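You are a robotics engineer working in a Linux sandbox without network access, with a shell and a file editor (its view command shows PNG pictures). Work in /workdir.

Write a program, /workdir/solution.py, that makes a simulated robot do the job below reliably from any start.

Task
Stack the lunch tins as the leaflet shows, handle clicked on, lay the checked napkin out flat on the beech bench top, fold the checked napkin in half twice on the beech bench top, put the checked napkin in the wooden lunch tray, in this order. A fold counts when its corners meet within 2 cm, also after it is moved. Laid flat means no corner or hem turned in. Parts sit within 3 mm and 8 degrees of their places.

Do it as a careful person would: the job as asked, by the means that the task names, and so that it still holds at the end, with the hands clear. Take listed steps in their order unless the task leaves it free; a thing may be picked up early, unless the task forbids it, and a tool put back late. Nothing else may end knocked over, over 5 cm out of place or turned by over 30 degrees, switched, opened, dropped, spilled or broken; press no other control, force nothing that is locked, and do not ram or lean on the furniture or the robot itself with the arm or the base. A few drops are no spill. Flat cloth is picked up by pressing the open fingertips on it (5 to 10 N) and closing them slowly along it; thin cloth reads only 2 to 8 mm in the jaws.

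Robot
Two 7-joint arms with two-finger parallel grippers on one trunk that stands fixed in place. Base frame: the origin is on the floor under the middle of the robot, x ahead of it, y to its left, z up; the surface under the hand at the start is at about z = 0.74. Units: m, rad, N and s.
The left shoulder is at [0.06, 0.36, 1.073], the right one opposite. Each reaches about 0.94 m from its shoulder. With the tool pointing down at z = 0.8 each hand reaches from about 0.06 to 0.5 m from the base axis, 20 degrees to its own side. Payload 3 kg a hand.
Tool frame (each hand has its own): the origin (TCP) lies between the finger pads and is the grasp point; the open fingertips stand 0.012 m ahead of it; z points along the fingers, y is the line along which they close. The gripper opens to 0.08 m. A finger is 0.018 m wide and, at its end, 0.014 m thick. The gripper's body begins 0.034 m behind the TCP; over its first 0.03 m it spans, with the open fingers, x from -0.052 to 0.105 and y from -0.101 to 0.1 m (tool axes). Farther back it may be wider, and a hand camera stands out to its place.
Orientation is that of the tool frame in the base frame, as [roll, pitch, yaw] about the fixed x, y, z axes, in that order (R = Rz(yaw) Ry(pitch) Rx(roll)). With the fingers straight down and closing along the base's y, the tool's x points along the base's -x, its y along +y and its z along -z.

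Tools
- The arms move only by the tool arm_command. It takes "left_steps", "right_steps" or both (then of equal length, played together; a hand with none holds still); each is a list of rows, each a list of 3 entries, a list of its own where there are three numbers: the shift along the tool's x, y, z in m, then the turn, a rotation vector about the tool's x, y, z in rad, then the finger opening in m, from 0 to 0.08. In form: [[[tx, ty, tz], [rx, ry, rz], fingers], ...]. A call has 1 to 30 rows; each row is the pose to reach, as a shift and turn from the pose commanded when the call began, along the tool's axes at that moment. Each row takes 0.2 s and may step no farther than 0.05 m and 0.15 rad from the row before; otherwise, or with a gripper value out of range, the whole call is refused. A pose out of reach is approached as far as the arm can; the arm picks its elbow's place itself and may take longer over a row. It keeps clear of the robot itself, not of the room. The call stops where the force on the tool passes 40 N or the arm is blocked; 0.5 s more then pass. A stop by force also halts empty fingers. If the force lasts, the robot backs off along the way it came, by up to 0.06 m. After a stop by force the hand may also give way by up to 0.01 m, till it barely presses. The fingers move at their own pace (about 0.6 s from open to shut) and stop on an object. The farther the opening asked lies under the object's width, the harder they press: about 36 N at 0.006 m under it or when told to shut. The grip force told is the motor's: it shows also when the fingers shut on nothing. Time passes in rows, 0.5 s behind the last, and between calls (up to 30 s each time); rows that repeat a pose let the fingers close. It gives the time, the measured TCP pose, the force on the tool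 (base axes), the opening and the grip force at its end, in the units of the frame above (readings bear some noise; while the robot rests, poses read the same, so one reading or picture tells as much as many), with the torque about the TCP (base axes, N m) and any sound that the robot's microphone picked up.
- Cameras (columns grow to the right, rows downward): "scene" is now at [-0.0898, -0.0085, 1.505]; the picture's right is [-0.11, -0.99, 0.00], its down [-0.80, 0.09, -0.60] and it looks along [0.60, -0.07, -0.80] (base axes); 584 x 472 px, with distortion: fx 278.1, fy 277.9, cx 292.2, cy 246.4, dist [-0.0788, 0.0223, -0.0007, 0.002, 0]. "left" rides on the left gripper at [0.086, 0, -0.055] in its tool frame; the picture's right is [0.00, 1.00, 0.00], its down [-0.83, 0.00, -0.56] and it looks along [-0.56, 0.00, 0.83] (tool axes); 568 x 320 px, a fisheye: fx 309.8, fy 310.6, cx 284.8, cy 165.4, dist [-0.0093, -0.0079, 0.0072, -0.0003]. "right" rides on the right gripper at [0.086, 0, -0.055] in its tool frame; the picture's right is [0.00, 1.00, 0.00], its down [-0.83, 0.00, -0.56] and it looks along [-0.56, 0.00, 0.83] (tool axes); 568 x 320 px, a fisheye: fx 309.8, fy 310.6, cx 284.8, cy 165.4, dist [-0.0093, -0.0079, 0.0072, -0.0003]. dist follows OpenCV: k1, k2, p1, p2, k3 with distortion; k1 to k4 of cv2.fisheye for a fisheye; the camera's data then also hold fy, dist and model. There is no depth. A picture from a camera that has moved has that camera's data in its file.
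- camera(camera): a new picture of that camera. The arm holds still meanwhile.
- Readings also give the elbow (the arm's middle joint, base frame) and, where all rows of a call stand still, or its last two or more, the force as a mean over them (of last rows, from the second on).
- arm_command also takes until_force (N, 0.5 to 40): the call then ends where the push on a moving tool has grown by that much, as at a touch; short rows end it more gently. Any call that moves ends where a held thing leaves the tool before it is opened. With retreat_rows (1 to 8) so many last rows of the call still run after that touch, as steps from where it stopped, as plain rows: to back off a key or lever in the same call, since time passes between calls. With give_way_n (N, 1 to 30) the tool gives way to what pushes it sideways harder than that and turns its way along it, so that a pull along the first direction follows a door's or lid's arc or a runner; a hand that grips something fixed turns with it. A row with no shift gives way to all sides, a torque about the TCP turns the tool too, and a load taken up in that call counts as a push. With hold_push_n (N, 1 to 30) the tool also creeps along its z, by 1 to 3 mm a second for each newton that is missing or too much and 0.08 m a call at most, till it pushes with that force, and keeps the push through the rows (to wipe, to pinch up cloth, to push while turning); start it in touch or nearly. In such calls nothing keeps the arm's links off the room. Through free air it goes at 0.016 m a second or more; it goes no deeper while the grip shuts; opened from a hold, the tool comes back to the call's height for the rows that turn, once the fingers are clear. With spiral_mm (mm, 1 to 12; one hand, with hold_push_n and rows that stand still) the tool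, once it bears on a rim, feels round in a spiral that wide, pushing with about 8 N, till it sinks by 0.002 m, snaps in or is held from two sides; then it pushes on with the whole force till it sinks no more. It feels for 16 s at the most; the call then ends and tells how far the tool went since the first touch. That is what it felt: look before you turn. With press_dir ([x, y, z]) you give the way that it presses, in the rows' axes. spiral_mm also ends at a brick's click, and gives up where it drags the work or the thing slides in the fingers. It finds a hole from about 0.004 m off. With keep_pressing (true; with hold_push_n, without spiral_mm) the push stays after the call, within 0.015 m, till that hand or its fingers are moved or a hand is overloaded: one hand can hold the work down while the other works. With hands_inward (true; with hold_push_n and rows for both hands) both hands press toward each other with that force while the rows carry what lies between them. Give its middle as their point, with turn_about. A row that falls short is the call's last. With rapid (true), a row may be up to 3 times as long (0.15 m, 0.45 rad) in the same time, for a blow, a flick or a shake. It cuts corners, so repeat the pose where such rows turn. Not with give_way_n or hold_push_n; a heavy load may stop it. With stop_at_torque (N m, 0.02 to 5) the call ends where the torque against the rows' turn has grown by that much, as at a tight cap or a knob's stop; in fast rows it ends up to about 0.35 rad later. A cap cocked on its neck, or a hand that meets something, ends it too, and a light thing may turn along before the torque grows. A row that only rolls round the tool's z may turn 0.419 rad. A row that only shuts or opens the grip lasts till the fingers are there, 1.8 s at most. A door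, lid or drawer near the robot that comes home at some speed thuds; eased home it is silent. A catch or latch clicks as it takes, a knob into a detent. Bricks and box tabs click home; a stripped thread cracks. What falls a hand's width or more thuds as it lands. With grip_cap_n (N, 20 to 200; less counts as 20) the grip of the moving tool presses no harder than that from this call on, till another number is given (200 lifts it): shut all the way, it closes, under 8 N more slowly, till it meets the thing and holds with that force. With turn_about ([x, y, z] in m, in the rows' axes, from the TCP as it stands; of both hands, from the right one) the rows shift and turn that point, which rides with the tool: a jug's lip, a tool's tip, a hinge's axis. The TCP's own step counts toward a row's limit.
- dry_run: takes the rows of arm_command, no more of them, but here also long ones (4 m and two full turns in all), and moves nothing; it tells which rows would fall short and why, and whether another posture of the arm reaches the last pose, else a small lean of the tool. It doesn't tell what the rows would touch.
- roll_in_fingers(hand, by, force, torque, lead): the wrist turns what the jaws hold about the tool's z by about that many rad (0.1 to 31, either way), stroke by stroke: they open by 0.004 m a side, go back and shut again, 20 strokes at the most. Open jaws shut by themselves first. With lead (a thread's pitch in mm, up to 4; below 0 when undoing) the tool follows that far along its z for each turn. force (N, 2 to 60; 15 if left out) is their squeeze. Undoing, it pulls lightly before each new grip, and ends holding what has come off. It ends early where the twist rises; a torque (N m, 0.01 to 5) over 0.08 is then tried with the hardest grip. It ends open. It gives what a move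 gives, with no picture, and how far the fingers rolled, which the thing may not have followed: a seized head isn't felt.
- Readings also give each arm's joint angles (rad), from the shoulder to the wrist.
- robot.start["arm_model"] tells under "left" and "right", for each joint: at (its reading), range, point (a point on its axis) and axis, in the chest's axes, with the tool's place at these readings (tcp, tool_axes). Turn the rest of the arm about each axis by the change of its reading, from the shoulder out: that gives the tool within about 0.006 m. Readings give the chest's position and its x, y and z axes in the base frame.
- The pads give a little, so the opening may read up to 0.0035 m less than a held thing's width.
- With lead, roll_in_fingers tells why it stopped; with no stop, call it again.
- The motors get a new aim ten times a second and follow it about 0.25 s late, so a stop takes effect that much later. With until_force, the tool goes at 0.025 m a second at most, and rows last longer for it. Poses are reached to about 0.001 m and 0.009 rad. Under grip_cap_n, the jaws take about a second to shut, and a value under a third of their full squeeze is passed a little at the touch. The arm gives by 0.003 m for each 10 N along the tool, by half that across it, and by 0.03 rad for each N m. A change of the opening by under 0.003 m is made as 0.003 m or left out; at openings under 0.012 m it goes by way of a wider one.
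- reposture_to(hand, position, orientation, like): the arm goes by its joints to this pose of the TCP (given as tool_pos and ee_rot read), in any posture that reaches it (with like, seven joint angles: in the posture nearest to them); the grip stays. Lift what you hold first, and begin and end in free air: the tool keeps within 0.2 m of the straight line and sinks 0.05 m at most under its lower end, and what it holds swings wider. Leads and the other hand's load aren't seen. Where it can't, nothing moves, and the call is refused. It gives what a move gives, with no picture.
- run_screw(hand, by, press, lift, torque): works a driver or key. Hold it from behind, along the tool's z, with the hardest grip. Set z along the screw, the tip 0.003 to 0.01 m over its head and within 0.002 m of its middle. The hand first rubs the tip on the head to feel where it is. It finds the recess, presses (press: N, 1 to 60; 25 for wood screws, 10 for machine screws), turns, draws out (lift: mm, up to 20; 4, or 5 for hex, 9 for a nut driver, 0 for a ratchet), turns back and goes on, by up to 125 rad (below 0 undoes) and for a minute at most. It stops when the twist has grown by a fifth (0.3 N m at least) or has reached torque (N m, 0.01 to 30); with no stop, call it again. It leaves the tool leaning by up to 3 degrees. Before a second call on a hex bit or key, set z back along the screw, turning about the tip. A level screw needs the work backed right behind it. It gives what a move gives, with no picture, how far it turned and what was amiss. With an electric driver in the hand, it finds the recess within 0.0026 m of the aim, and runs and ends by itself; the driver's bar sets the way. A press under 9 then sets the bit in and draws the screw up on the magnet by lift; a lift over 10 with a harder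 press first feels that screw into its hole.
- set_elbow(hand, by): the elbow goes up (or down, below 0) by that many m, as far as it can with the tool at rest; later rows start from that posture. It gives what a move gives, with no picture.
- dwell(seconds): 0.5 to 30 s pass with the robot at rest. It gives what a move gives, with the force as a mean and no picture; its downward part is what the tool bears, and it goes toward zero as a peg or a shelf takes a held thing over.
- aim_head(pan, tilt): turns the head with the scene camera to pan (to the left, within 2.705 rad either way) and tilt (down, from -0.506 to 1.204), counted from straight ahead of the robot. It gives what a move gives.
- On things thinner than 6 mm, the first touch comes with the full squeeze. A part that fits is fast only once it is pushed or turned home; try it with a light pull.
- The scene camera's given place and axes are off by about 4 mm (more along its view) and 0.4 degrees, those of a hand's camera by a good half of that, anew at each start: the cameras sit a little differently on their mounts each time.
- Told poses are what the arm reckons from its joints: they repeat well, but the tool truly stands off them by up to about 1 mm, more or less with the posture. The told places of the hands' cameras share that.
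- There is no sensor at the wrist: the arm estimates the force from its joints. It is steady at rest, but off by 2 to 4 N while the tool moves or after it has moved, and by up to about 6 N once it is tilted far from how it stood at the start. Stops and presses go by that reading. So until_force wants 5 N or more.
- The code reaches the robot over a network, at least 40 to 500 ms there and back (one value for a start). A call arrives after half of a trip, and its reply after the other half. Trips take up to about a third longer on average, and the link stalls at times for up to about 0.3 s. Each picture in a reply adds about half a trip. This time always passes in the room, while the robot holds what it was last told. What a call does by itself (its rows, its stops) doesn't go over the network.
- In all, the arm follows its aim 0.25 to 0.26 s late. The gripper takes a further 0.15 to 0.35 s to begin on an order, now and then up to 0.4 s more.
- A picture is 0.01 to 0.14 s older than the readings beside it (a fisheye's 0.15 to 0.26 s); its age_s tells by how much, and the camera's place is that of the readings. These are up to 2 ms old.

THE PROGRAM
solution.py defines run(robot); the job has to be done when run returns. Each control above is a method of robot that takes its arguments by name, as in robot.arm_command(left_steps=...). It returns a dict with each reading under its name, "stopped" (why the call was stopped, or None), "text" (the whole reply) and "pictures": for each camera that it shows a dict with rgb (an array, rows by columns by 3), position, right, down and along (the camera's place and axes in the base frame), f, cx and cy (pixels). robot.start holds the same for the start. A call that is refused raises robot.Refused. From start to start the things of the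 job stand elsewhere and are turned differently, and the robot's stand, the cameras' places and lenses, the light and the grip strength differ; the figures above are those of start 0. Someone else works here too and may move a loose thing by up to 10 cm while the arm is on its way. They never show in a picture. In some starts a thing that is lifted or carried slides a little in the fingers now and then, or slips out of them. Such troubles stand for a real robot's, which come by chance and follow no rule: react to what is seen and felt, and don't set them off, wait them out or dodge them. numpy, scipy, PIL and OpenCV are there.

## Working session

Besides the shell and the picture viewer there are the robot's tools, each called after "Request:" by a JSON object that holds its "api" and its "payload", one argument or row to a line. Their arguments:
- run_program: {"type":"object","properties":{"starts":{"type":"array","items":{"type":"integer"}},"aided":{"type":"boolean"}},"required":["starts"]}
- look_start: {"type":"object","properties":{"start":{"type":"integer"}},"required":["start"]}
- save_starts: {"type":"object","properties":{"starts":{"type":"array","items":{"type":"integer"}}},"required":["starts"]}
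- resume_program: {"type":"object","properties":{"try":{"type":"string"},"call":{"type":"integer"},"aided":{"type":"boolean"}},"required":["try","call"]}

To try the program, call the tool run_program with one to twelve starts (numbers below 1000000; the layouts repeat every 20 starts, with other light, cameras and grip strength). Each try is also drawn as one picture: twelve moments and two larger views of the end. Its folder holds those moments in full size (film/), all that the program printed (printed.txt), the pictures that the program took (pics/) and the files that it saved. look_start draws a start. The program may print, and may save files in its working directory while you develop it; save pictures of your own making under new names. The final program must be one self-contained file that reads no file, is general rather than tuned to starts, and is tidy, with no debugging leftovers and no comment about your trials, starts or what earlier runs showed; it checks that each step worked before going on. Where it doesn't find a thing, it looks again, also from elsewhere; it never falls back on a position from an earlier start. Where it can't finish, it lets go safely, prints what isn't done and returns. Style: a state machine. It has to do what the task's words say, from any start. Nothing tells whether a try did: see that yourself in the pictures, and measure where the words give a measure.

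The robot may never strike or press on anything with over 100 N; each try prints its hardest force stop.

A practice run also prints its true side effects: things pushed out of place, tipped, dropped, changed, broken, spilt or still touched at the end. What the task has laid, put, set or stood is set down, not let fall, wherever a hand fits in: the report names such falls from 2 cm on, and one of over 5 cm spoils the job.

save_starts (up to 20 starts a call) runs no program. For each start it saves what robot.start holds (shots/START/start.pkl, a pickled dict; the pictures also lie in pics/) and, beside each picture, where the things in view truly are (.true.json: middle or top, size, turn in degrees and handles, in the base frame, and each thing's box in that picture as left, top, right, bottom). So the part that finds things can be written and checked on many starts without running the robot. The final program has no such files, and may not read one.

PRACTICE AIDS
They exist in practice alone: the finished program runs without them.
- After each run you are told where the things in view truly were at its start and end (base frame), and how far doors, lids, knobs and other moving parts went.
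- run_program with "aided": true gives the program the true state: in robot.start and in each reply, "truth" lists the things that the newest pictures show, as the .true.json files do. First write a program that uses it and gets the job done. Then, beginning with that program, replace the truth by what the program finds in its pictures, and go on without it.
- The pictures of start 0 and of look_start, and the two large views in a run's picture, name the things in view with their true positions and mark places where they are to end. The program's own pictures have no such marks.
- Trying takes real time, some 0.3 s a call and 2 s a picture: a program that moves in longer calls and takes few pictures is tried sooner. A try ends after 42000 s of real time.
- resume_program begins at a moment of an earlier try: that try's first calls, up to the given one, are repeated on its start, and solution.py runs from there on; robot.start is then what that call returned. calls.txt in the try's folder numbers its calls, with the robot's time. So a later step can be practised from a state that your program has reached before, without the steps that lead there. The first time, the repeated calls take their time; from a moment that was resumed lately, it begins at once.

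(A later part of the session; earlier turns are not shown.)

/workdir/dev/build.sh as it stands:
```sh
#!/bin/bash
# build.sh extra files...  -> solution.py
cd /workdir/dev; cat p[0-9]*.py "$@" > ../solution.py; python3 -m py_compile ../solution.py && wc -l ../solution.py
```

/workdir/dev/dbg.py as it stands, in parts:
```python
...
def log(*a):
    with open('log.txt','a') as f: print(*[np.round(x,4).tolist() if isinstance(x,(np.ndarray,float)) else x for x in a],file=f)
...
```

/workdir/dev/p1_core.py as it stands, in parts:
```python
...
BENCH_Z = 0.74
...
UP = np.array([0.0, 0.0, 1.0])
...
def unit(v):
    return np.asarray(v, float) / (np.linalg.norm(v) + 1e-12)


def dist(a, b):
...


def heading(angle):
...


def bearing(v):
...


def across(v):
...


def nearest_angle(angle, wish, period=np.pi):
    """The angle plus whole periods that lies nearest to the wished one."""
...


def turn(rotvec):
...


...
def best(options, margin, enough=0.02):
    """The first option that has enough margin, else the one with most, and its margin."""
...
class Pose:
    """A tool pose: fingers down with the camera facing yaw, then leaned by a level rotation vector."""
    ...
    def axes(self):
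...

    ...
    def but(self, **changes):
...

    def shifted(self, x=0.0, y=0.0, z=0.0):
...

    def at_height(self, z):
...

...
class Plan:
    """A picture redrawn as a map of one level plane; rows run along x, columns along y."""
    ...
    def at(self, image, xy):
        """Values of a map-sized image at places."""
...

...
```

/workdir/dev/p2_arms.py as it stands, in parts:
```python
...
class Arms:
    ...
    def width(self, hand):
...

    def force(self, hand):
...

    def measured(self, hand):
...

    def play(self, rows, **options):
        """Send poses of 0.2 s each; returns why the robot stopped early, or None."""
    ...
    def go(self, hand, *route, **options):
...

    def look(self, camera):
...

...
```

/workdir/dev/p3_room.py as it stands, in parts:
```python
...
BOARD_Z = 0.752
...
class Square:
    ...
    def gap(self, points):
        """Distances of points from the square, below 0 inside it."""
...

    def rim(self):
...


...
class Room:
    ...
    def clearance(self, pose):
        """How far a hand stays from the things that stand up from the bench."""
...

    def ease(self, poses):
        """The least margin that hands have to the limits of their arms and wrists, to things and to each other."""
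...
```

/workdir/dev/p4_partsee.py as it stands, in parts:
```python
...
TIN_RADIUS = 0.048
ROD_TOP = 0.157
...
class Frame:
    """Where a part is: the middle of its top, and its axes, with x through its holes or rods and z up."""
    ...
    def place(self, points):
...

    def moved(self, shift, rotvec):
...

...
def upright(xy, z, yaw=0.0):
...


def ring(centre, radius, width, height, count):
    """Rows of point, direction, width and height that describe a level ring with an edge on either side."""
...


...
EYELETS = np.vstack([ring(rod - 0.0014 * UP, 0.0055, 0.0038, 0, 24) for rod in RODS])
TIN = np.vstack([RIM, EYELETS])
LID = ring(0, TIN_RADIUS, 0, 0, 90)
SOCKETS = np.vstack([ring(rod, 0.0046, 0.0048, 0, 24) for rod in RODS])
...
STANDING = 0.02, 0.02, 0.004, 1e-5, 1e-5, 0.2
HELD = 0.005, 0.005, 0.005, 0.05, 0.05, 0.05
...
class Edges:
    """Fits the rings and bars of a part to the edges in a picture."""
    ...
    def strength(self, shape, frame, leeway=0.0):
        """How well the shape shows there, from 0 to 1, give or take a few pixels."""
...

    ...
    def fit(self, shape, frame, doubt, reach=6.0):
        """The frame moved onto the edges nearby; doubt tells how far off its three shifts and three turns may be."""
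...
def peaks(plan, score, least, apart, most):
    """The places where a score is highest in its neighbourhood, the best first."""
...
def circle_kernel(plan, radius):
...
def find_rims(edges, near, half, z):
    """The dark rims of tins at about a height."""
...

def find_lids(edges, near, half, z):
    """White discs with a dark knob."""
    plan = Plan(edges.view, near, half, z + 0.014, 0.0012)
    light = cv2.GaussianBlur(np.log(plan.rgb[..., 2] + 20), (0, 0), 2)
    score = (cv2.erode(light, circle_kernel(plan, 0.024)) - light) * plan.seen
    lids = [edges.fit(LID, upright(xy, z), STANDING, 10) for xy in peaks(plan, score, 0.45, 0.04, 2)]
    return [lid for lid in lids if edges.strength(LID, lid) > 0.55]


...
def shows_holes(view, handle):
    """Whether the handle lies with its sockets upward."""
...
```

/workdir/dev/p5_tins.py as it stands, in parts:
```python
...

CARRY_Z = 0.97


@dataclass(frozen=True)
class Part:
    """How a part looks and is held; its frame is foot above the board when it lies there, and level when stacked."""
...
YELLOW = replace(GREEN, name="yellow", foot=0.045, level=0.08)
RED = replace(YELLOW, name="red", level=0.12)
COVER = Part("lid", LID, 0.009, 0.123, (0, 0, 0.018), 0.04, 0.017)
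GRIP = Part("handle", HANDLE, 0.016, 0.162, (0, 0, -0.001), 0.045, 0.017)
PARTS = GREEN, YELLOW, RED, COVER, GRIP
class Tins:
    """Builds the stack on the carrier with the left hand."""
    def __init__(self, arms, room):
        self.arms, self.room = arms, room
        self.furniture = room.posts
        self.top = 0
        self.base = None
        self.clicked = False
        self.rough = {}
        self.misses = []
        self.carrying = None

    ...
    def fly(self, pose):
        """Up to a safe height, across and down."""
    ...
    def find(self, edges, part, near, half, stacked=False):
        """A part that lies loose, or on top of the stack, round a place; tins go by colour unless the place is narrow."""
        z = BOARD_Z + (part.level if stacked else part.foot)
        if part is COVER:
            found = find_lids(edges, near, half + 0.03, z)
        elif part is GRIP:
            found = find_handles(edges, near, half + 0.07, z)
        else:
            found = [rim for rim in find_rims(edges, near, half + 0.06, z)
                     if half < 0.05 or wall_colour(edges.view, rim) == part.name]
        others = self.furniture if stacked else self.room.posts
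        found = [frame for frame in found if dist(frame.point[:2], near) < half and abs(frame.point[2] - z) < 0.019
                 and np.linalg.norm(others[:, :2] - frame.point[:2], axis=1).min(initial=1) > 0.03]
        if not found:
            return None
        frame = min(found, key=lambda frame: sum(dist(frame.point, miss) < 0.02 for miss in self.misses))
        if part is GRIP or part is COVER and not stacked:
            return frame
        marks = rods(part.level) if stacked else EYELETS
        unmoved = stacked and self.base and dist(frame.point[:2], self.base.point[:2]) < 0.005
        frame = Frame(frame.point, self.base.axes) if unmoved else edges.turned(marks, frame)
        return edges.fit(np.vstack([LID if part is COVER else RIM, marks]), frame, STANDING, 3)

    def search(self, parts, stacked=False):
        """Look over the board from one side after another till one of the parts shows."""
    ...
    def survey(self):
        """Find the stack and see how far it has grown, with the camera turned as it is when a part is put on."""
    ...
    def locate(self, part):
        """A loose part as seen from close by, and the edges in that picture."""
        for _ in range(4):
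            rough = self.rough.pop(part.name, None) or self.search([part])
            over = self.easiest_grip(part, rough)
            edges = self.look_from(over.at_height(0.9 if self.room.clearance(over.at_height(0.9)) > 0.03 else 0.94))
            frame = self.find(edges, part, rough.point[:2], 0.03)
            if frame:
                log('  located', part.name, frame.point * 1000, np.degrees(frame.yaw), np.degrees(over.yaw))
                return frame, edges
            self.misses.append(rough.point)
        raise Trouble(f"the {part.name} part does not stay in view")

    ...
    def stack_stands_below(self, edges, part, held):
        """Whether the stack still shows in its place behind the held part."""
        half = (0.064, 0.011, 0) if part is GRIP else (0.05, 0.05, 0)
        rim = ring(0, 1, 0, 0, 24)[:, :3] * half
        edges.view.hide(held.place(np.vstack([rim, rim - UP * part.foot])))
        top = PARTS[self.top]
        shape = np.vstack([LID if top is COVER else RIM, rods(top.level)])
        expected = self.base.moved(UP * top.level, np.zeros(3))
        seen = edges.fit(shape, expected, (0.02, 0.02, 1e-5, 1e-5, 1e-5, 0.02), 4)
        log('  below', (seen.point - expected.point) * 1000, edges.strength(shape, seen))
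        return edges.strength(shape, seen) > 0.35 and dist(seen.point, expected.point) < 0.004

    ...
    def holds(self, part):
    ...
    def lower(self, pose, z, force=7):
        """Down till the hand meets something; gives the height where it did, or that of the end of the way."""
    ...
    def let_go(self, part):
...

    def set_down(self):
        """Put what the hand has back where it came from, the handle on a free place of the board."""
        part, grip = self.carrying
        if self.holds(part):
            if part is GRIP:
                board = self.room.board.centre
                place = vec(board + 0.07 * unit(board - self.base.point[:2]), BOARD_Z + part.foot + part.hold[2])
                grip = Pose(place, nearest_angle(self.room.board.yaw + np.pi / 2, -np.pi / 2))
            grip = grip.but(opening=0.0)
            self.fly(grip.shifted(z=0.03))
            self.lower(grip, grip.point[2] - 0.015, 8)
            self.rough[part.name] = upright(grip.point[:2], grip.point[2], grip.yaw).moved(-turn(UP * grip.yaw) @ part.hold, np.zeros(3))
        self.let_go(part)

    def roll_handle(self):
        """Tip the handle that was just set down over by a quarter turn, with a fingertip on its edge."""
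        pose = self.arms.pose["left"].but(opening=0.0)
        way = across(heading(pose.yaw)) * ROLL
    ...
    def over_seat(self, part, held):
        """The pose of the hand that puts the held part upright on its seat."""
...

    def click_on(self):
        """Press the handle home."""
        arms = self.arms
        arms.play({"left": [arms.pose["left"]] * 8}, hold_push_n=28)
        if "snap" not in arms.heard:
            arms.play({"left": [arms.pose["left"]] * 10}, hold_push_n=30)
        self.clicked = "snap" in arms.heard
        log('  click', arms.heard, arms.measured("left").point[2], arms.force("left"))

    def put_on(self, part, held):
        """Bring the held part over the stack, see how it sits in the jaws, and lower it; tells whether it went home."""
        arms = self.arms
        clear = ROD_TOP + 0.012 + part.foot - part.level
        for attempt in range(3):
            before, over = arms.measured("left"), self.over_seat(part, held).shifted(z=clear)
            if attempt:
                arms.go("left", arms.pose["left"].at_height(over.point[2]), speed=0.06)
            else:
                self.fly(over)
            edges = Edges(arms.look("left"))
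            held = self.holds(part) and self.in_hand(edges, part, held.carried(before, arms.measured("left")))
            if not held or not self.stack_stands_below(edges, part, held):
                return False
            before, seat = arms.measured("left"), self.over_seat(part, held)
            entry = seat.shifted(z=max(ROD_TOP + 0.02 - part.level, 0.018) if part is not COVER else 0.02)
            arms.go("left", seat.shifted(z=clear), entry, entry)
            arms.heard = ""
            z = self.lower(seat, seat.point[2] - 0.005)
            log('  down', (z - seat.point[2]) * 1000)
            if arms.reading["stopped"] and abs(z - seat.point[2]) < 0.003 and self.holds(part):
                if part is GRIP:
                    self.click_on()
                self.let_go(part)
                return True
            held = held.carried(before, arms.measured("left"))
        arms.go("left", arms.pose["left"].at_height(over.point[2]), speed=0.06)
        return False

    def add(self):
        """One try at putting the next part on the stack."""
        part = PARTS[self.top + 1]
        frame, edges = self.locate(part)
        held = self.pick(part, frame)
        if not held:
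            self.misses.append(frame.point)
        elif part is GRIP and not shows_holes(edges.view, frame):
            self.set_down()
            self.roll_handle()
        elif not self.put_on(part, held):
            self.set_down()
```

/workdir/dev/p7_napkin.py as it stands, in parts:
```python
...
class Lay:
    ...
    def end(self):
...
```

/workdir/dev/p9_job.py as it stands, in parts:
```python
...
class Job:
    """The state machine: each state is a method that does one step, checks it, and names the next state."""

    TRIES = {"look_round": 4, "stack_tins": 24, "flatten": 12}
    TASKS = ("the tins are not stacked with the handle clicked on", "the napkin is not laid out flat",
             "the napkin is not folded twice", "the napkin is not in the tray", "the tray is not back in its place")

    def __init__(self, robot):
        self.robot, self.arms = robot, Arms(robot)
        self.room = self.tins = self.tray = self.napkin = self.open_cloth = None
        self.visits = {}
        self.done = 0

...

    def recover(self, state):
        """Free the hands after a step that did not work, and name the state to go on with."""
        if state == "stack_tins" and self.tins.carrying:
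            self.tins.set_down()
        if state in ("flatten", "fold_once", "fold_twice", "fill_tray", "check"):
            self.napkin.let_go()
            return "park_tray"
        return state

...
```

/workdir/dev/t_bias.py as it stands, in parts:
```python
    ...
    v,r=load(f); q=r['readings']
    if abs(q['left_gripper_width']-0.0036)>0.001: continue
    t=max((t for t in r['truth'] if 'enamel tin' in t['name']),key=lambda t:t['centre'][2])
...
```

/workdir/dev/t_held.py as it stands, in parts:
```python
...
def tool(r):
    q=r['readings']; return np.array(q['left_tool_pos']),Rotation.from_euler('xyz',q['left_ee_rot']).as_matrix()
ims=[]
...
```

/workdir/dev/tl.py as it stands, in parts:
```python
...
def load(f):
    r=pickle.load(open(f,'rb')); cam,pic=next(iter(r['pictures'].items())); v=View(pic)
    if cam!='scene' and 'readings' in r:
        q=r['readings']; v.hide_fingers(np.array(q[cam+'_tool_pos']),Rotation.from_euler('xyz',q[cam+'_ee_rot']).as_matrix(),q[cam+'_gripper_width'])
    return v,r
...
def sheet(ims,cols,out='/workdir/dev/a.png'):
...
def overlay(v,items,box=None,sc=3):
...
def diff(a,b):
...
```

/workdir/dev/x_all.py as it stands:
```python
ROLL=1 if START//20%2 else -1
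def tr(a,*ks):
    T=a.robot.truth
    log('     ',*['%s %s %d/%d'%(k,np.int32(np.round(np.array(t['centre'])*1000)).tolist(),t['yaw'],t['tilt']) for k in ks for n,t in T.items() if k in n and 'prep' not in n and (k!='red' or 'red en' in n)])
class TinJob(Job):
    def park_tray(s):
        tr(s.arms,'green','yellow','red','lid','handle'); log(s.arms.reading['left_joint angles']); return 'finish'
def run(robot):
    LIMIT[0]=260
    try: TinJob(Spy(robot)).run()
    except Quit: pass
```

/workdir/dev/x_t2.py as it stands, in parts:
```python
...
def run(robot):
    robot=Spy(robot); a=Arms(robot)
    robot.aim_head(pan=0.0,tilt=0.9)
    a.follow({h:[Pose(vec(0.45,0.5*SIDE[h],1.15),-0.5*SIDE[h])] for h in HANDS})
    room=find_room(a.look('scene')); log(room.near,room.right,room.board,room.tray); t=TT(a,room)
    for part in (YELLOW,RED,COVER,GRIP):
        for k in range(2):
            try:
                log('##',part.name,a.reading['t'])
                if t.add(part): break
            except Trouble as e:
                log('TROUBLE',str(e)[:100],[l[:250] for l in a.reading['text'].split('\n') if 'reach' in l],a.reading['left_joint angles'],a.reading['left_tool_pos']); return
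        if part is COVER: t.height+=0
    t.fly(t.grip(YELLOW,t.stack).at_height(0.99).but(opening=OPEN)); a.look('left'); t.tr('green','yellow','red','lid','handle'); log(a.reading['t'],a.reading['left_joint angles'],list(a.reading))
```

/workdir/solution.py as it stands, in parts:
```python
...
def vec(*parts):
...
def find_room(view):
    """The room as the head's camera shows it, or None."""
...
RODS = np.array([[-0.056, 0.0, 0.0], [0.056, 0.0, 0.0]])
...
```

View /workdir/dev/a.png

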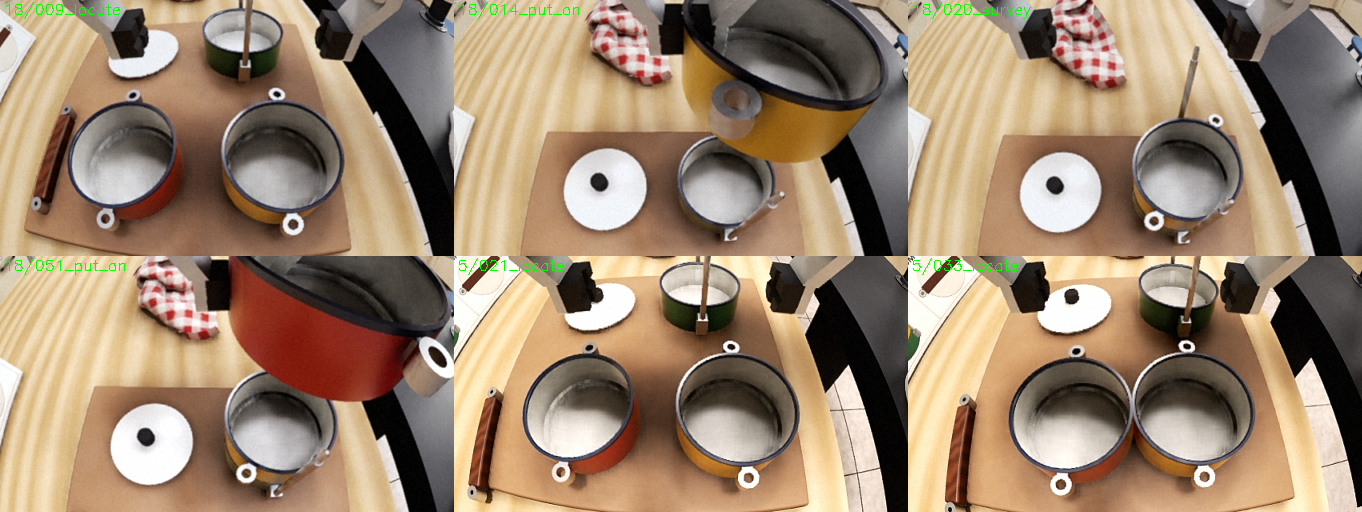

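```bash
cd /workdir/dev
cat > t_inhand.py <<'E'
from tl import *
import re
def pose_of(r):
    q=r['readings']; axes=Rotation.from_euler('xyz',q['left_ee_rot']).as_matrix()
    lean = unit(np.cross(-UP, axes[:, 2])) * np.arccos(np.clip(-axes[2, 2], -1, 1))
    return Pose(np.array(q['left_tool_pos']),bearing(-(turn(-lean) @ axes)[:, 0]),0,lean[:2]),q['left_gripper_width']
def rimmed(shape,depth,eye):
    foot = ring(-depth * UP, TIN_RADIUS, 0, 0, 120)
    return np.vstack([shape, foot[foot[:, :2] @ eye[:2] > TIN_RADIUS ** 2]])
mode=sys.argv[1]; ims=[]
for d in sorted(glob.glob('../runs/026_start*')):
    n=0; out=[]
    for f in sorted(glob.glob(d+'/*put_on.pkl')):
        v,r=load(f); p,w=pose_of(r); part=COVER if w>0.01 else RED
        if (part is COVER)!=(mode=='lid') or n>=3: continue
        n+=1
        e=Edges(v); ex=Frame(p.point,p.axes@np.diag([-1.,1,-1])); ex=ex.moved(-ex.axes@part.hold,np.zeros(3))
        eye=(v.place-ex.point)@ex.axes
        if part is COVER:
            shape=rimmed(LID,float(sys.argv[2]),eye); doubt=(0.005,0.005,0.003,0.01,0.02,1e-5)
        else: shape=rimmed(TIN,0.0395,eye); doubt=HELD
        starts=[ex.moved(ex.axes@(x,y,z),np.zeros(3)) for x,y,z in ((0,0,0),(-.004,0,0),(.004,0,0),(0,0,-.004),(0,0,.004),(0,.004,0),(0,-.004,0))]
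        h=max((e.fit(shape,s,doubt,10) for s in starts),key=lambda fr:e.strength(shape,fr))
        a,b=diff(h,ex); out.append('%s%s %.2f'%(a,b,e.strength(shape,h))+('' if part is COVER else ' eye %.2f'%e.strength(EYELETS[:24],h,1.5)))
        if n==1: ims.append(overlay(v,[(shape,h)],sc=1))
    print(d.split('start')[-1],' | '.join(out).replace(', ',','))
sheet(ims,4)
E
python3 t_inhand.py tin; python3 t_inhand.py lid 0.004
```

```text
1 [3.4,2.5,2.4][-0.4,-0.7,-2.8] 0.51 eye 0.64 | [3.4,2.4,4.0][-0.2,-0.6,-1.9] 0.51 eye 0.66
10 [1.4,-1.6,-2.9][-0.3,-0.9,1.8] 0.59 eye 0.77 | [1.6,-1.8,-1.3][-0.1,-0.8,3.0] 0.61 eye 0.77
12 [2.2,-0.8,-1.7][0.1,-0.6,2.3] 0.58 eye 0.78 | [1.9,-1.2,-2.2][0.0,-0.7,0.2] 0.60 eye 0.78
14 [1.4,-5.2,-2.2][0.8,-1.0,5.9] 0.54 eye 0.73 | [2.8,-5.0,-2.4][0.1,-0.9,6.3] 0.56 eye 0.75
15 [1.4,-0.2,-5.8][-0.4,-0.9,0.9] 0.59 eye 0.69 | [0.8,-0.6,-5.9][0.1,-0.7,1.0] 0.62 eye 0.72
17 [-2.1,-0.7,-4.8][-0.0,-0.9,1.5] 0.62 eye 0.78 | [-1.9,-0.7,-4.6][-0.2,-0.8,1.8] 0.62 eye 0.80
18 [-2.8,-2.1,-4.8][0.1,-0.2,-2.0] 0.51 eye 0.28 | [-3.7,-0.8,9.7][-4.6,0.4,2.2] 0.40 eye 0.30 | [-2.9,-2.3,-4.9][-0.0,-0.4,1.6] 0.61 eye 0.76
2 [-0.6,0.2,-0.5][0.1,-0.3,-0.6] 0.60 eye 0.71 | [-0.6,0.5,-0.4][-0.0,-0.3,-0.2] 0.61 eye 0.73
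24 [0.0,3.1,-1.0][-0.1,-0.9,-3.9] 0.56 eye 0.65 | [-0.2,2.7,-0.7][0.0,-0.7,-2.6] 0.56 eye 0.69
4 [0.1,4.0,-1.4][-0.3,-1.1,-4.1] 0.58 eye 0.67 | [-0.1,4.0,-1.2][-0.5,-1.0,-4.3] 0.59 eye 0.77 | [-0.3,4.3,-1.4][-0.3,-1.0,-4.3] 0.59 eye 0.77
5 
7 [1.2,2.3,1.1][-0.6,-0.5,-1.8] 0.59 eye 0.71 | [1.7,1.6,1.8][-0.5,-0.4,-0.8] 0.60 eye 0.74
1 [-4.2,4.9,2.6][0.0,-0.2,0.0] 0.27 | [1.7,-1.2,6.5][0.0,2.4,0.0] 0.29 | [-3.9,4.5,0.9][-0.1,0.3,0.0] 0.27
10 [0.7,-1.6,-2.0][-0.1,0.8,-0.0] 0.32 | [0.9,-1.2,-1.6][0.1,0.3,-0.0] 0.54
12 [2.1,-1.0,-2.0][0.0,0.1,-0.0] 0.35 | [2.0,-0.9,-1.3][0.1,-0.0,0.0] 0.35 | [2.3,-1.4,-2.2][0.1,0.2,-0.0] 0.35
14 [-6.6,6.5,2.5][0.6,1.9,-0.0] 0.27 | [2.4,-1.2,-4.4][0.2,-0.9,0.0] 0.28 | [-4.6,8.3,5.2][-0.0,-0.4,0.0] 0.29
15 [0.4,-0.9,-4.7][0.1,0.1,-0.0] 0.38
17 [-1.8,-1.1,-5.2][0.5,-0.5,0.0] 0.31 | [-1.4,-1.4,-5.1][0.5,-0.7,0.0] 0.31 | [-2.2,-1.8,-5.3][0.3,-0.7,0.0] 0.31
18 [-3.3,-0.3,-3.3][0.3,0.2,-0.0] 0.40 | [-3.0,-0.4,-3.8][-0.3,-0.4,-0.0] 0.54
2 [-0.8,-2.0,-0.0][-0.1,0.0,0.0] 0.33 | [-1.1,-0.4,-0.5][0.1,-0.0,0.0] 0.34 | [0.3,-6.0,-7.3][-0.6,-0.6,-0.0] 0.27
24 [-0.5,0.9,-1.5][0.1,0.1,-0.0] 0.32 | [-0.5,0.6,-1.4][0.1,0.0,0.0] 0.32 | [-1.0,0.3,0.6][-0.2,-0.3,-0.0] 0.34
4 [0.3,-0.5,-2.9][0.2,-0.8,0.0] 0.29 | [-0.0,0.2,-2.3][0.5,-0.9,-0.0] 0.29 | [0.4,-1.4,-2.3][0.1,-0.2,-0.0] 0.29
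5 
7 [-0.2,0.1,5.8][0.2,1.2,0.0] 0.28 | [-0.3,-1.0,5.3][0.2,0.9,0.0] 0.28 | [0.1,-1.3,4.7][0.3,0.5,0.0] 0.30
```

View /workdir/dev/a.png

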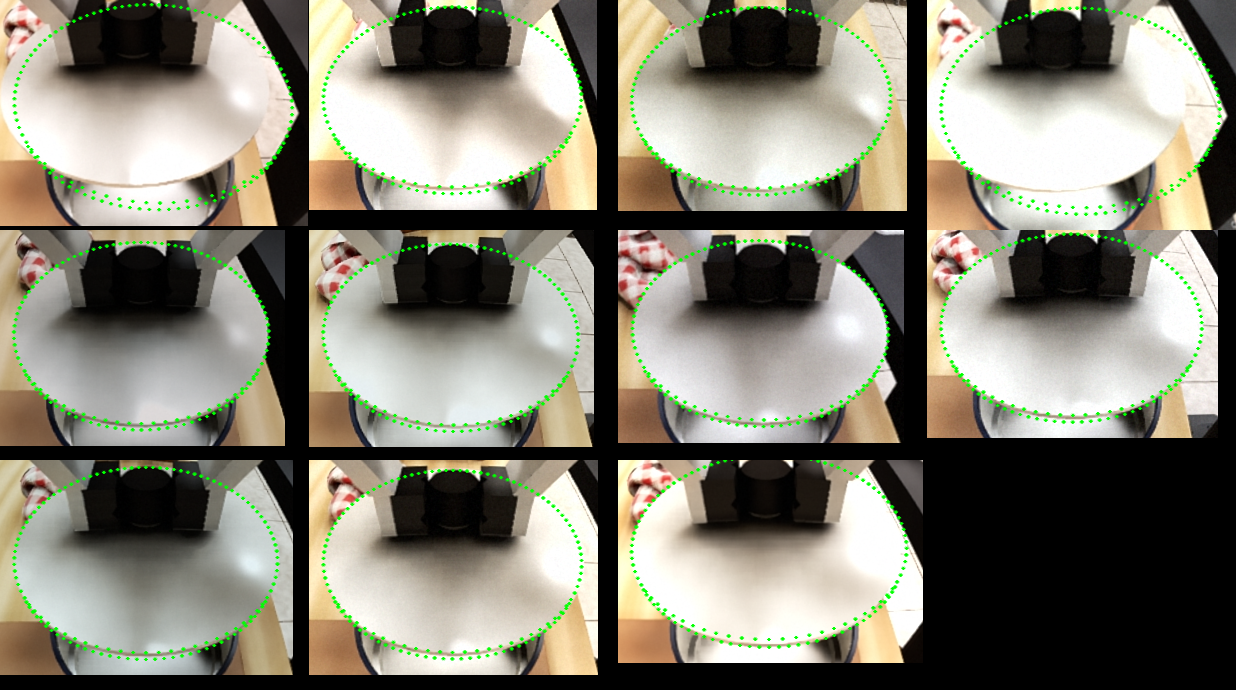

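```bash
cd /workdir/dev; cat > t_lid2.py <<'E'
exec(open('t_inhand.py').read().split("mode=sys")[0])
ims=[]
for d in sorted(glob.glob('../runs/026_start*')):
    n=0; out=[]; bias=None
    for f in sorted(glob.glob(d+'/*put_on.pkl')):
        v,r=load(f); p,w=pose_of(r); part=COVER if w>0.01 else RED
        if n>=3: continue
        e=Edges(v); ex=Frame(p.point,p.axes@np.diag([-1.,1,-1])); ex=ex.moved(-ex.axes@part.hold,np.zeros(3))
        eye=(v.place-ex.point)@ex.axes
        if part is not COVER:
            shape=rimmed(TIN,0.0395,eye)
            starts=[ex.moved(ex.axes@(x,y,z),np.zeros(3)) for x,y,z in ((0,0,0),(-.004,0,0),(.004,0,0),(0,0,-.004),(0,0,.004))]
            h=max((e.fit(shape,s,HELD,10) for s in starts),key=lambda fr:e.strength(shape,fr))
            if e.strength(EYELETS[:24],h,1.5)>0.5: bias=(h.point-ex.point)@ex.axes*(0,1,1)
            continue
        n+=1; shape=rimmed(LID,0.002,eye); s=ex.moved(ex.axes@bias,np.zeros(3))
        h=e.fit(shape,s,(0.003,0.003,0.001,0.003,0.003,1e-5),6)
        a,b=diff(h,s); out.append('%s%s %.2f'%(a,b,e.strength(shape,h)))
        if n==1: ims.append(overlay(v,[(shape,h)],sc=1))
    print(d.split('start')[-1],' | '.join(out).replace(', ',','))
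for s in (12,15):
  for f in sorted(glob.glob('../runs/026_start%d/*survey.pkl'%s))[-2:]:
    v,r=load(f); e=Edges(v); p,w=pose_of(r); near=p.point[:2]-(0.047,0); z=BOARD_Z+0.123
    plan = Plan(v, near, 0.06, z + 0.014, 0.0012)
    light = cv2.GaussianBlur(np.log(plan.rgb[..., 2] + 20), (0, 0), 2)
    score = (cv2.erode(light, circle_kernel(plan, 0.024)) - light) * plan.seen
    for xy in peaks(plan, score, 0.2, 0.04, 2):
        l=e.fit(LID, upright(xy, z), STANDING, 10); print(s,xy.round(4),plan.at(score,xy[None]),l.point.round(4),e.strength(LID,l))
    ims.append(overlay(v,[(LID,l)],sc=1))
sheet(ims,5)
E
python3 t_lid2.py
```

```text
1 [-0.6,-0.3,-1.2][-0.0,0.0,-0.0] 0.39 | [-0.9,-1.9,-1.0][-0.0,0.0,-0.0] 0.37 | [-0.4,-0.5,-1.3][0.0,0.0,0.0] 0.38
10 [-0.6,-1.2,-0.0][0.1,0.1,-0.0] 0.44 | [-0.6,-1.0,-0.1][0.0,0.0,0.0] 0.62
12 [-0.0,-0.8,0.4][0.1,-0.0,-0.0] 0.44 | [0.0,-0.7,0.9][0.1,-0.0,-0.0] 0.43 | [0.3,-1.2,0.2][0.1,-0.0,-0.0] 0.45
14 [-0.8,-1.4,-1.1][0.1,-0.0,0.0] 0.30 | [-0.9,-0.5,-1.1][0.1,-0.0,0.0] 0.34 | [-1.4,1.7,-0.7][-0.1,-0.0,-0.0] 0.24
15 [-0.5,-0.8,1.0][0.1,-0.0,0.0] 0.50
17 [-0.2,-0.9,-0.0][0.1,-0.0,0.0] 0.42 | [0.2,-1.1,0.1][0.1,-0.0,0.0] 0.42 | [-0.6,-1.5,-0.2][0.1,-0.1,0.0] 0.41
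18 [-0.8,-0.1,1.2][0.1,0.1,-0.0] 0.51 | [-0.4,-0.4,0.7][0.0,0.0,-0.0] 0.64
2 [-0.3,-1.7,0.6][0.0,0.0,-0.0] 0.45 | [-0.5,-0.2,0.0][0.1,-0.0,-0.0] 0.45 | [1.7,-2.3,-1.9][0.0,-0.0,0.0] 0.20
24 [-0.4,1.4,-0.4][0.1,-0.0,-0.0] 0.44 | [-0.5,0.9,-0.3][0.1,-0.0,-0.0] 0.45 | [-0.6,0.5,-0.4][-0.0,-0.0,-0.0] 0.46
4 [-0.5,-0.1,-0.3][0.1,-0.1,-0.0] 0.39 | [-0.6,0.3,-0.2][0.1,-0.1,-0.0] 0.38 | [-0.4,-0.8,0.4][0.1,-0.1,-0.0] 0.40
5 
7 [-0.9,-0.2,1.0][0.0,-0.1,-0.0] 0.35 | [-1.2,-1.0,1.4][0.0,-0.0,-0.0] 0.38 | [-1.5,-0.4,2.5][-0.0,0.1,-0.0] 0.38
12 [0.4935 0.2513] [1.9893644] [0.4917 0.2464 0.8754] 0.4803988039493561
12 [0.5547 0.1901] [1.7376151] [0.5454 0.2029 0.8772] 0.17134451866149902
12 [0.4961 0.2503] [1.9672954] [0.4927 0.2461 0.8754] 0.482678085565567
12 [0.5573 0.1903] [1.7435594] [0.5569 0.2007 0.8735] 0.18530601263046265
15 [0.3851 0.3418] [1.9294906] [0.3828 0.3362 0.8748] 0.4706732928752899
15 [0.4403 0.2986] [1.4004707] [0.4261 0.3011 0.8753] 0.14019756019115448
15 [0.3841 0.3423] [1.8739815] [0.3814 0.3373 0.8769] 0.4208167493343353
15 [0.4333 0.2955] [1.2934787] [0.425  0.2977 0.878 ] 0.14793509244918823
```

View /workdir/dev/a.png

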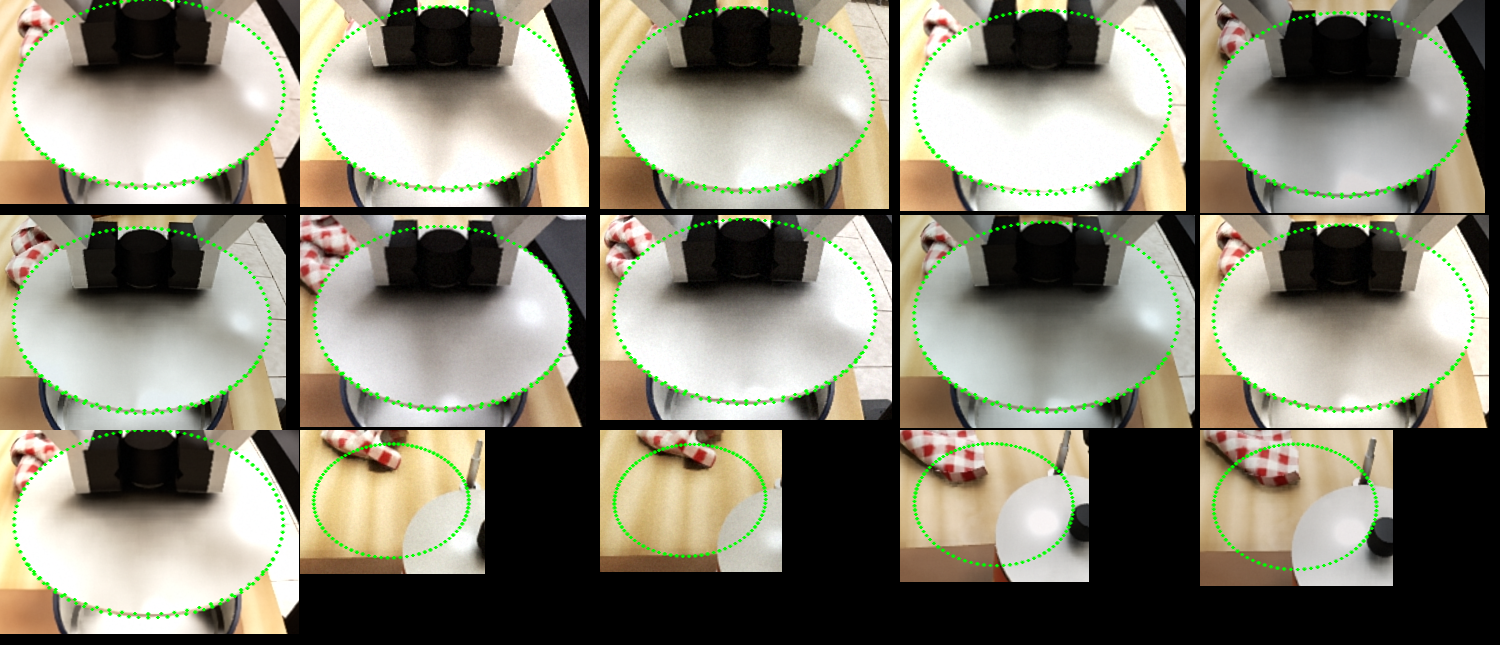

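```bash
cd /workdir/dev; python3 - <<'E'
import re
s=open('p5_tins.py').read()
def sub(a,b):
    global s
    assert s.count(a)==1,(s.count(a),a)
    s=s.replace(a,b)
def method(name,new):
    global s
    m=re.search(r'(    @staticmethod\n)?    def %s\(.*?(?=\n    (def |@|# ---)|\Z)'%name,s,re.S)
    s=s[:m.start()]+new.strip('\n')+'\n'+s[m.end():]
sub('CARRY_Z = 0.97\n','CARRY_Z = 0.97\nGENTLY = 0.06\n')
sub('''        self.clicked = False
        self.rough = {}''','''        self.camera_error = np.zeros(3)
        self.rough = {}''')
sub('COVER = Part("lid", LID, 0.009, 0.123,','COVER = Part("lid", LID, 0.009, 0.124,')
method('in_hand','''
    def in_hand(self, edges, part, expected):
        """The held part's frame, or None if it has slid or turned too far; a held tin also shows the camera's error."""
        shape = part.shape
        if part is not GRIP:
            foot = ring(-(0.002 if part is COVER else 0.0395) * UP, TIN_RADIUS, 0, 0, 120)
            eye = (edges.view.place - expected.point) @ expected.axes
            shape = np.vstack([shape, foot[foot[:, :2] @ eye[:2] > TIN_RADIUS ** 2]])
        starts = [expected.moved(expected.axes @ (self.camera_error + (x, 0, z)), np.zeros(3))
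                  for x, z in ((0, 0), (-0.004, 0), (0.004, 0), (0, -0.004), (0, 0.004))]
        if part is COVER:
            held = edges.fit(shape, starts[0], (0.003, 0.003, 0.001, 0.003, 0.003, 1e-5))
            log('  held', (held.point - starts[0].point) * 1000, edges.strength(shape, held))
            return held if edges.strength(shape, held) > 0.19 else None
        held = max((edges.fit(shape, start, HELD, 10) for start in starts), key=lambda frame: edges.strength(shape, frame))
        holes = (SOCKETS if part is GRIP else EYELETS)[:24]
        log('  held', np.round((held.point - starts[0].point) * 1000, 1), np.round(np.degrees(Rotation.from_matrix(held.axes @ expected.axes.T).as_rotvec()), 1), edges.strength(shape, held), edges.strength(holes, held, 1.5))
        if min(edges.strength(shape, held), edges.strength(holes, held, 1.5)) < 0.42 or held.axes[2, 2] < np.cos(0.1):
            return None
        self.camera_error = (held.point - expected.point) @ expected.axes * (0, 1, 1)
        return held
''')
sub('return edges.strength(shape, seen) > 0.35 and','return edges.strength(shape, seen) > 0.28 and')
method('easiest_grip','''
    def grip_margin(self, grip, tins):
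        """How far a hand stays from its limits, from the stack, and its outer finger from other tins."""
        return min(self.room.clearance(grip) - 0.01, self.room.ease({"left": grip}) + 0.04,
                   *(dist(grip.point[:2], tin.point[:2]) - TIN_RADIUS - 0.026 for tin in tins), 1)

    def easiest_grip(self, part, frame, tins=()):
        """In line with the part's holes where there is room for that."""
        yaw = nearest_angle(frame.yaw, -np.pi / 2)
        yaws = yaw + np.pi * np.array([0, 1, -1])
        if part is COVER:
            yaws = -np.pi / 2 + np.array([0, -0.6, -1.2, -1.6, 0.6, 1.2, 2, 3])
        elif part is not GRIP:
            yaws = np.hstack([yaws + twist for twist in (0, -0.5, 0.5, -0.9, 0.9)])
        return best((self.grip(part, frame, yaw) for yaw in yaws), lambda grip: self.grip_margin(grip, tins), 0.003)[0]
''')
method('pick','''
    def pick(self, part, frame, grip):
        """Take a part; gives its frame in the jaws, or None."""
        arms = self.arms
        grip = grip.at_height(BOARD_Z + part.foot + part.hold[2])
        arms.go("left", grip.at_height(arms.pose["left"].point[2]))
        arms.go("left", grip.shifted(z=0.024), speed=GENTLY)
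        on_bench = self.room.board.gap(frame.point[:2]) > -0.04 and (part is GRIP or frame.point[2] < BOARD_Z + part.foot - 0.006)
        z = self.lower(grip, grip.point[2] - (BOARD_Z - BENCH_Z) * on_bench, 8)
        if z > grip.point[2] + 0.004:
            arms.go("left", grip.shifted(z=0.05))
            return None
        grip = grip.at_height(z + 0.0025 * bool(arms.reading["stopped"]))
        arms.play({"left": [grip, grip.but(opening=0.0)]}, grip_cap_n=60)
        log('  jaws', arms.width("left"), z)
        if not self.holds(part):
            self.let_go(part)
            return None
        self.carrying = part, nearest_angle(grip.yaw - frame.yaw, 0)
        return self.in_jaws(part)

    def in_jaws(self, part):
        """Where a part is if it sits in the jaws as it should."""
        pose = self.arms.measured("left")
        return upright(pose.point[:2], pose.point[2], pose.yaw).moved(-turn(UP * pose.yaw) @ part.hold, np.zeros(3))
''')
method('set_down','''
    def set_down(self):
        """Put what the hand has on the freest place of the board."""
        part, twist = self.carrying
        if self.holds(part):
            board = self.room.board
            others = [frame for frame in (self.base, *self.rough.values()) if frame]
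            places = [upright(board.centre + heading(board.yaw) * a + across(heading(board.yaw)) * b,
                              BOARD_Z + part.foot, twist - np.pi / 2) for a, b in product(np.linspace(-0.085, 0.085, 5), repeat=2)]
            grip = self.easiest_grip(part, max(places, key=lambda place: min(
                self.grip_margin(self.easiest_grip(part, place), ()) + 0.01,
                *(dist(place.point[:2], other.point[:2]) - 0.125 for other in others)))).but(opening=0.0)
            self.fly(grip.at_height(CARRY_Z))
            self.lower(grip, grip.point[2] - 0.015, 8)
            self.rough[part.name] = self.in_jaws(part)
        self.let_go(part)
''')
method('click_on','''
    def press_home(self, part):
        """Press the lid or the handle in, feeling round for the seat where that does not do it."""
        arms = self.arms
        for options in ({}, {}, {"spiral_mm": 4}):
            arms.play({"left": [arms.pose["left"]] * 8}, hold_push_n=30, **options)
            log('  press', arms.heard, self.in_jaws(part).point[2] - BOARD_Z - part.level, arms.force("left"), arms.reading["text"][-200:] if options else '')
            if "snap" in arms.heard or part is COVER and self.in_jaws(part).point[2] < BOARD_Z + part.level + 0.0015:
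                return True
        return False
''')
method('put_on','''
    def put_on(self, part, held):
        """Bring the held part over the stack, see how it sits in the jaws, and lower it; tells whether it went home."""
        arms = self.arms
        clear = ROD_TOP + 0.012 + part.foot - part.level
        before = arms.measured("left")
        self.fly(self.over_seat(part, held).shifted(z=clear))
        for _ in range(3):
            edges = Edges(arms.look("left"))
            held = self.holds(part) and self.in_hand(edges, part, self.in_jaws(part))
            if not held or not self.stack_stands_below(edges, part, held):
                return False
            seat = self.over_seat(part, held)
            entry = seat.shifted(z=0.02 if part is COVER else max(ROD_TOP + 0.02 - part.level, 0.02))
            arms.go("left", seat.shifted(z=clear), entry, entry, speed=GENTLY)
            arms.heard = ""
            z = self.lower(seat, seat.point[2] - 0.008)
            log('  down', (z - seat.point[2]) * 1000, self.in_jaws(part).point[2] - BOARD_Z - part.level)
            if arms.reading["stopped"] and z < seat.point[2] + 0.007 and self.holds(part):
                if part.shape is TIN or self.press_home(part) or part is COVER:
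                    self.let_go(part)
                    return True
            arms.go("left", arms.pose["left"].at_height(seat.point[2] + clear), speed=GENTLY)
        return False
''')
s=s.replace('        before = arms.measured("left")\n        self.fly(self.over_seat','        self.fly(self.over_seat')
method('add','''
    def add(self):
        """One try at putting the next part on the stack; one that lies badly for it is first laid out better."""
        part = PARTS[self.top + 1]
        frame, edges = self.locate(part)
        tins = [rim for rim in find_rims(edges, frame.point[:2], 0.17, BOARD_Z + RED.foot) if dist(rim.point, frame.point) > 0.05]
        held = self.pick(part, frame, self.easiest_grip(part, frame, tins))
        if not held:
            self.misses.append(frame.point)
        elif part is GRIP and not shows_holes(edges.view, frame):
            self.set_down()
            self.roll_handle()
        elif part.shape is TIN and abs(self.carrying[1]) > 0.1 or not self.put_on(part, held):
            self.set_down()
''')
open('p5_tins.py','w').write(s)
s=open('p4_partsee.py').read()
sub('''    lids = [edges.fit(LID, upright(xy, z), STANDING, 10) for xy in peaks(plan, score, 0.45, 0.04, 2)]
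    return [lid for lid in lids if edges.strength(LID, lid) > 0.55]''','''    lids = [edges.fit(LID, upright(xy, z), STANDING, 10) for xy in peaks(plan, score, 0.45, 0.04, 3)]
    return sorted((lid for lid in lids if edges.strength(LID, lid) > least), key=lambda lid: -edges.strength(LID, lid))''')
sub('def find_lids(edges, near, half, z):','def find_lids(edges, near, half, z, least):')
open('p4_partsee.py','w').write(s)
s=open('p5_tins.py').read()
sub('find_lids(edges, near, half + 0.03, z)','find_lids(edges, near, half + 0.03, z, 0.26 if half < 0.05 else 0.42)')
open('p5_tins.py','w').write(s)
E
grep -n "in_jaws" -A3 p5_tins.py | head -30
```

```text
213:        return self.in_jaws(part)
214-
215:    def in_jaws(self, part):
216-        """Where a part is if it sits in the jaws as it should."""
217-        pose = self.arms.measured("left")
218-        return upright(pose.point[:2], pose.point[2], pose.yaw).moved(-turn(UP * pose.yaw) @ part.hold, np.zeros(3))
--
233:            self.rough[part.name] = self.in_jaws(part)
234-        self.let_go(part)
235-
236-    def roll_handle(self):
--
261:            log('  press', arms.heard, self.in_jaws(part).point[2] - BOARD_Z - part.level, arms.force("left"), arms.reading["text"][-200:] if options else '')
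262:            if "snap" in arms.heard or part is COVER and self.in_jaws(part).point[2] < BOARD_Z + part.level + 0.0015:
263-                return True
264-        return False
265-
--
273:            held = self.holds(part) and self.in_hand(edges, part, self.in_jaws(part))
274-            if not held or not self.stack_stands_below(edges, part, held):
275-                return False
276-            seat = self.over_seat(part, held)
--
281:            log('  down', (z - seat.point[2]) * 1000, self.in_jaws(part).point[2] - BOARD_Z - part.level)
282-            if arms.reading["stopped"] and z < seat.point[2] + 0.007 and self.holds(part):
283-                if part.shape is TIN or self.press_home(part) or part is COVER:
284-                    self.let_go(part)
```

```bash
cd /workdir/dev; cat > ed.py <<'E'
import re
class Ed:
    def __init__(s,f): s.f='/workdir/dev/'+f; s.s=open(s.f).read()
    def sub(s,a,b,n=1):
        assert s.s.count(a)==n,(s.s.count(a),a); s.s=s.s.replace(a,b); return s
    def method(s,name,new):
        m=re.search(r'(    @(staticmethod|property)\n)?    def %s\(.*?(?=\n    (def |@|# ---)|\n\n(def |class |# ---|@)|\Z)'%name,s.s,re.S)
        s.s=s.s[:m.start()]+(new.strip('\n')+'\n' if new else '')+s.s[m.end()+(not new):]; return s
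    def func(s,name,new):
        m=re.search(r'^def %s\(.*?(?=\n\n(def |class |# ---|@)|\Z)'%name,s.s,re.S|re.M)
        s.s=s.s[:m.start()]+new.strip('\n')+'\n'+s.s[m.end():]; return s
    def save(s): open(s.f,'w').write(s.s)
E
python3 - <<'E'
from ed import Ed
e=Ed('p5_tins.py')
e.method('in_jaws','''
    def in_jaws(self, part):
        """Where a part is if it sits in the jaws as it should."""
        pose = self.arms.measured("left")
        axes = pose.axes * (-1, 1, -1)
        return Frame(pose.point - axes @ part.hold, axes)
''')
e.sub('"""Take a part; gives its frame in the jaws, or None."""','"""Take a part; tells whether the jaws have it."""')
e.sub('''grip.shifted(z=0.05))
            return None''','''grip.shifted(z=0.05))
            return False''')
e.sub('''            self.let_go(part)
            return None''','''            self.let_go(part)
            return False''')
e.sub('''0)
        return self.in_jaws(part)''','''0)
        return True''')
e.sub('def put_on(self, part, held):','def put_on(self, part):')
e.sub('self.fly(self.over_seat(part, held).shifted','self.fly(self.over_seat(part, self.in_jaws(part)).shifted')
e.sub('''        held = self.pick(part, frame, self.easiest_grip(part, frame, tins))
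        if not held:''','''        if not self.pick(part, frame, self.easiest_grip(part, frame, tins)):''')
e.sub('self.put_on(part, held):','self.put_on(part):')
e.sub('self.in_hand(edges, part, self.in_jaws(part))','self.in_hand(edges, part)')
e.sub('def in_hand(self, edges, part, expected):','def in_hand(self, edges, part):')
e.sub('''        shape = part.shape
        if part is not GRIP:''','''        shape, expected = part.shape, self.in_jaws(part)
        if part is not GRIP:''')
e.save()
e=Ed('p9_job.py')
e.method('recover','''
    def recover(self, state):
        """Free the hands after a step that did not work."""
        if state == "stack_tins" and self.tins.carrying:
            self.tins.set_down()
        if state in self.CLOTH_STEPS:
            self.napkin.let_go()
''')
e.method('run','''
    def attempt(self, action, *arguments):
        """Do something again till nothing stops it, three times at the most."""
        for _ in range(3):
            with suppress(Trouble, self.robot.Refused):
                return action(*arguments)

    def run(self):
        state = "look_round"
        while state != "finish":
            self.visits[state] = self.visits.get(state, 0) + 1
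            if self.visits[state] > self.TRIES.get(state, 14):
                break
            try:
                log('##', state, self.arms.reading["t"])
                state = getattr(self, state)()
            except (Trouble, self.robot.Refused) as trouble:
                print(f"{state}: {str(trouble)[:70]}")
                log('TROUBLE', str(trouble)[:100], [l[:150] for l in self.arms.reading['text'].split('\\n') if 'reach' in l])
                self.attempt(self.recover, state)
                if state in self.CLOTH_STEPS:
                    state = "park_tray"
        self.attempt(self.finish)
        print("done" if self.done == len(self.TASKS) else "not done: " + "; ".join(self.TASKS[self.done:]))
''')
e.sub('''    TASKS = (''','''    CLOTH_STEPS = "flatten", "fold_once", "fold_twice", "fill_tray", "check"
    TASKS = (''')
e.save()
E
sed -i 's/LIMIT\[0\]=260/LIMIT[0]=230/' x_all.py; ./build.sh dbg.py x_all.py; python3 -m pyflakes ../solution.py 2>/dev/null | head; python3 -c "
import ast;ast.parse(open('../solution.py').read())"
cat > t_smoke.py <<'E'
from tl import *
import time
v,r=load('../runs/026_start5/003_run.pkl'); room=find_room(v)
class A: pass
T=Tins(A(),room)
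v,r=load('../runs/026_start5/007_survey.pkl'); T.base=upright((0.426,0.211),0.749,-1.56)
T.room.posts=np.vstack([T.furniture]+[vec(end[:2],0.008,0.914) for end in T.base.place(RODS)]+[vec(T.base.point[:2],.048,.795)])
for f in ('009_locate','033_locate'):
    v,r=load('../runs/026_start5/%s.pkl'%f); e=Edges(v); fr=T.find(e,YELLOW,np.array([.415,.372]),0.04)
    tins=[rim for rim in find_rims(e, fr.point[:2], 0.17, BOARD_Z + RED.foot) if dist(rim.point, fr.point) > 0.05]
    g=T.easiest_grip(YELLOW,fr,tins); print(fr.point,[t.point for t in tins],g,T.grip_margin(g,tins))
T.rough={'red':tins[0]}
t=time.time(); T.carrying=YELLOW,0.5; T.holds=lambda p:True; T.fly=print; T.lower=lambda *a:0; T.in_jaws=lambda p:0; T.let_go=print; T.set_down(); print(time.time()-t)
E
python3 t_smoke.py | cut -c1-300 | head
```

```text
1925 ../solution.py
[0.39868497 0.3744792  0.79492438] [array([0.52920146, 0.3756058 , 0.79481647]), array([0.42492732, 0.21208895, 0.79066087])] Pose(point=array([0.44538311, 0.37489661, 0.78792438]), yaw=np.float64(-1.5618580959743193), opening=0.026, lean=(0.0, 0.0)) 0.009821357685271644
[0.4338025  0.37116492 0.7949695 ] [array([0.52907195, 0.37560288, 0.79472021])] Pose(point=array([0.39301913, 0.3939159 , 0.7879695 ]), yaw=np.float64(1.061946645757655), opening=0.026, lean=(0.0, 0.0)) 0.02289738095411261
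Pose(point=array([0.61798311, 0.22538917, 0.97      ]), yaw=np.float64(-1.0707963267948966), opening=0.0, lean=(0.0, 0.0))
Part(name='yellow', shape=array([[ 0.0467    ,  0.        , -0.001     , ...,  0.        ,
         0.0033    ,  0.0036    ],
       [ 0.04658624,  0.00325763, -0.001     , ...,  0.        ,
         0.0033    ,  0.0036    ],
       [ 0.04624552,  0.00649938, -0.001     , ...,  0.        ,
         0.0033    ,  0.0036    ],
       ...,
```

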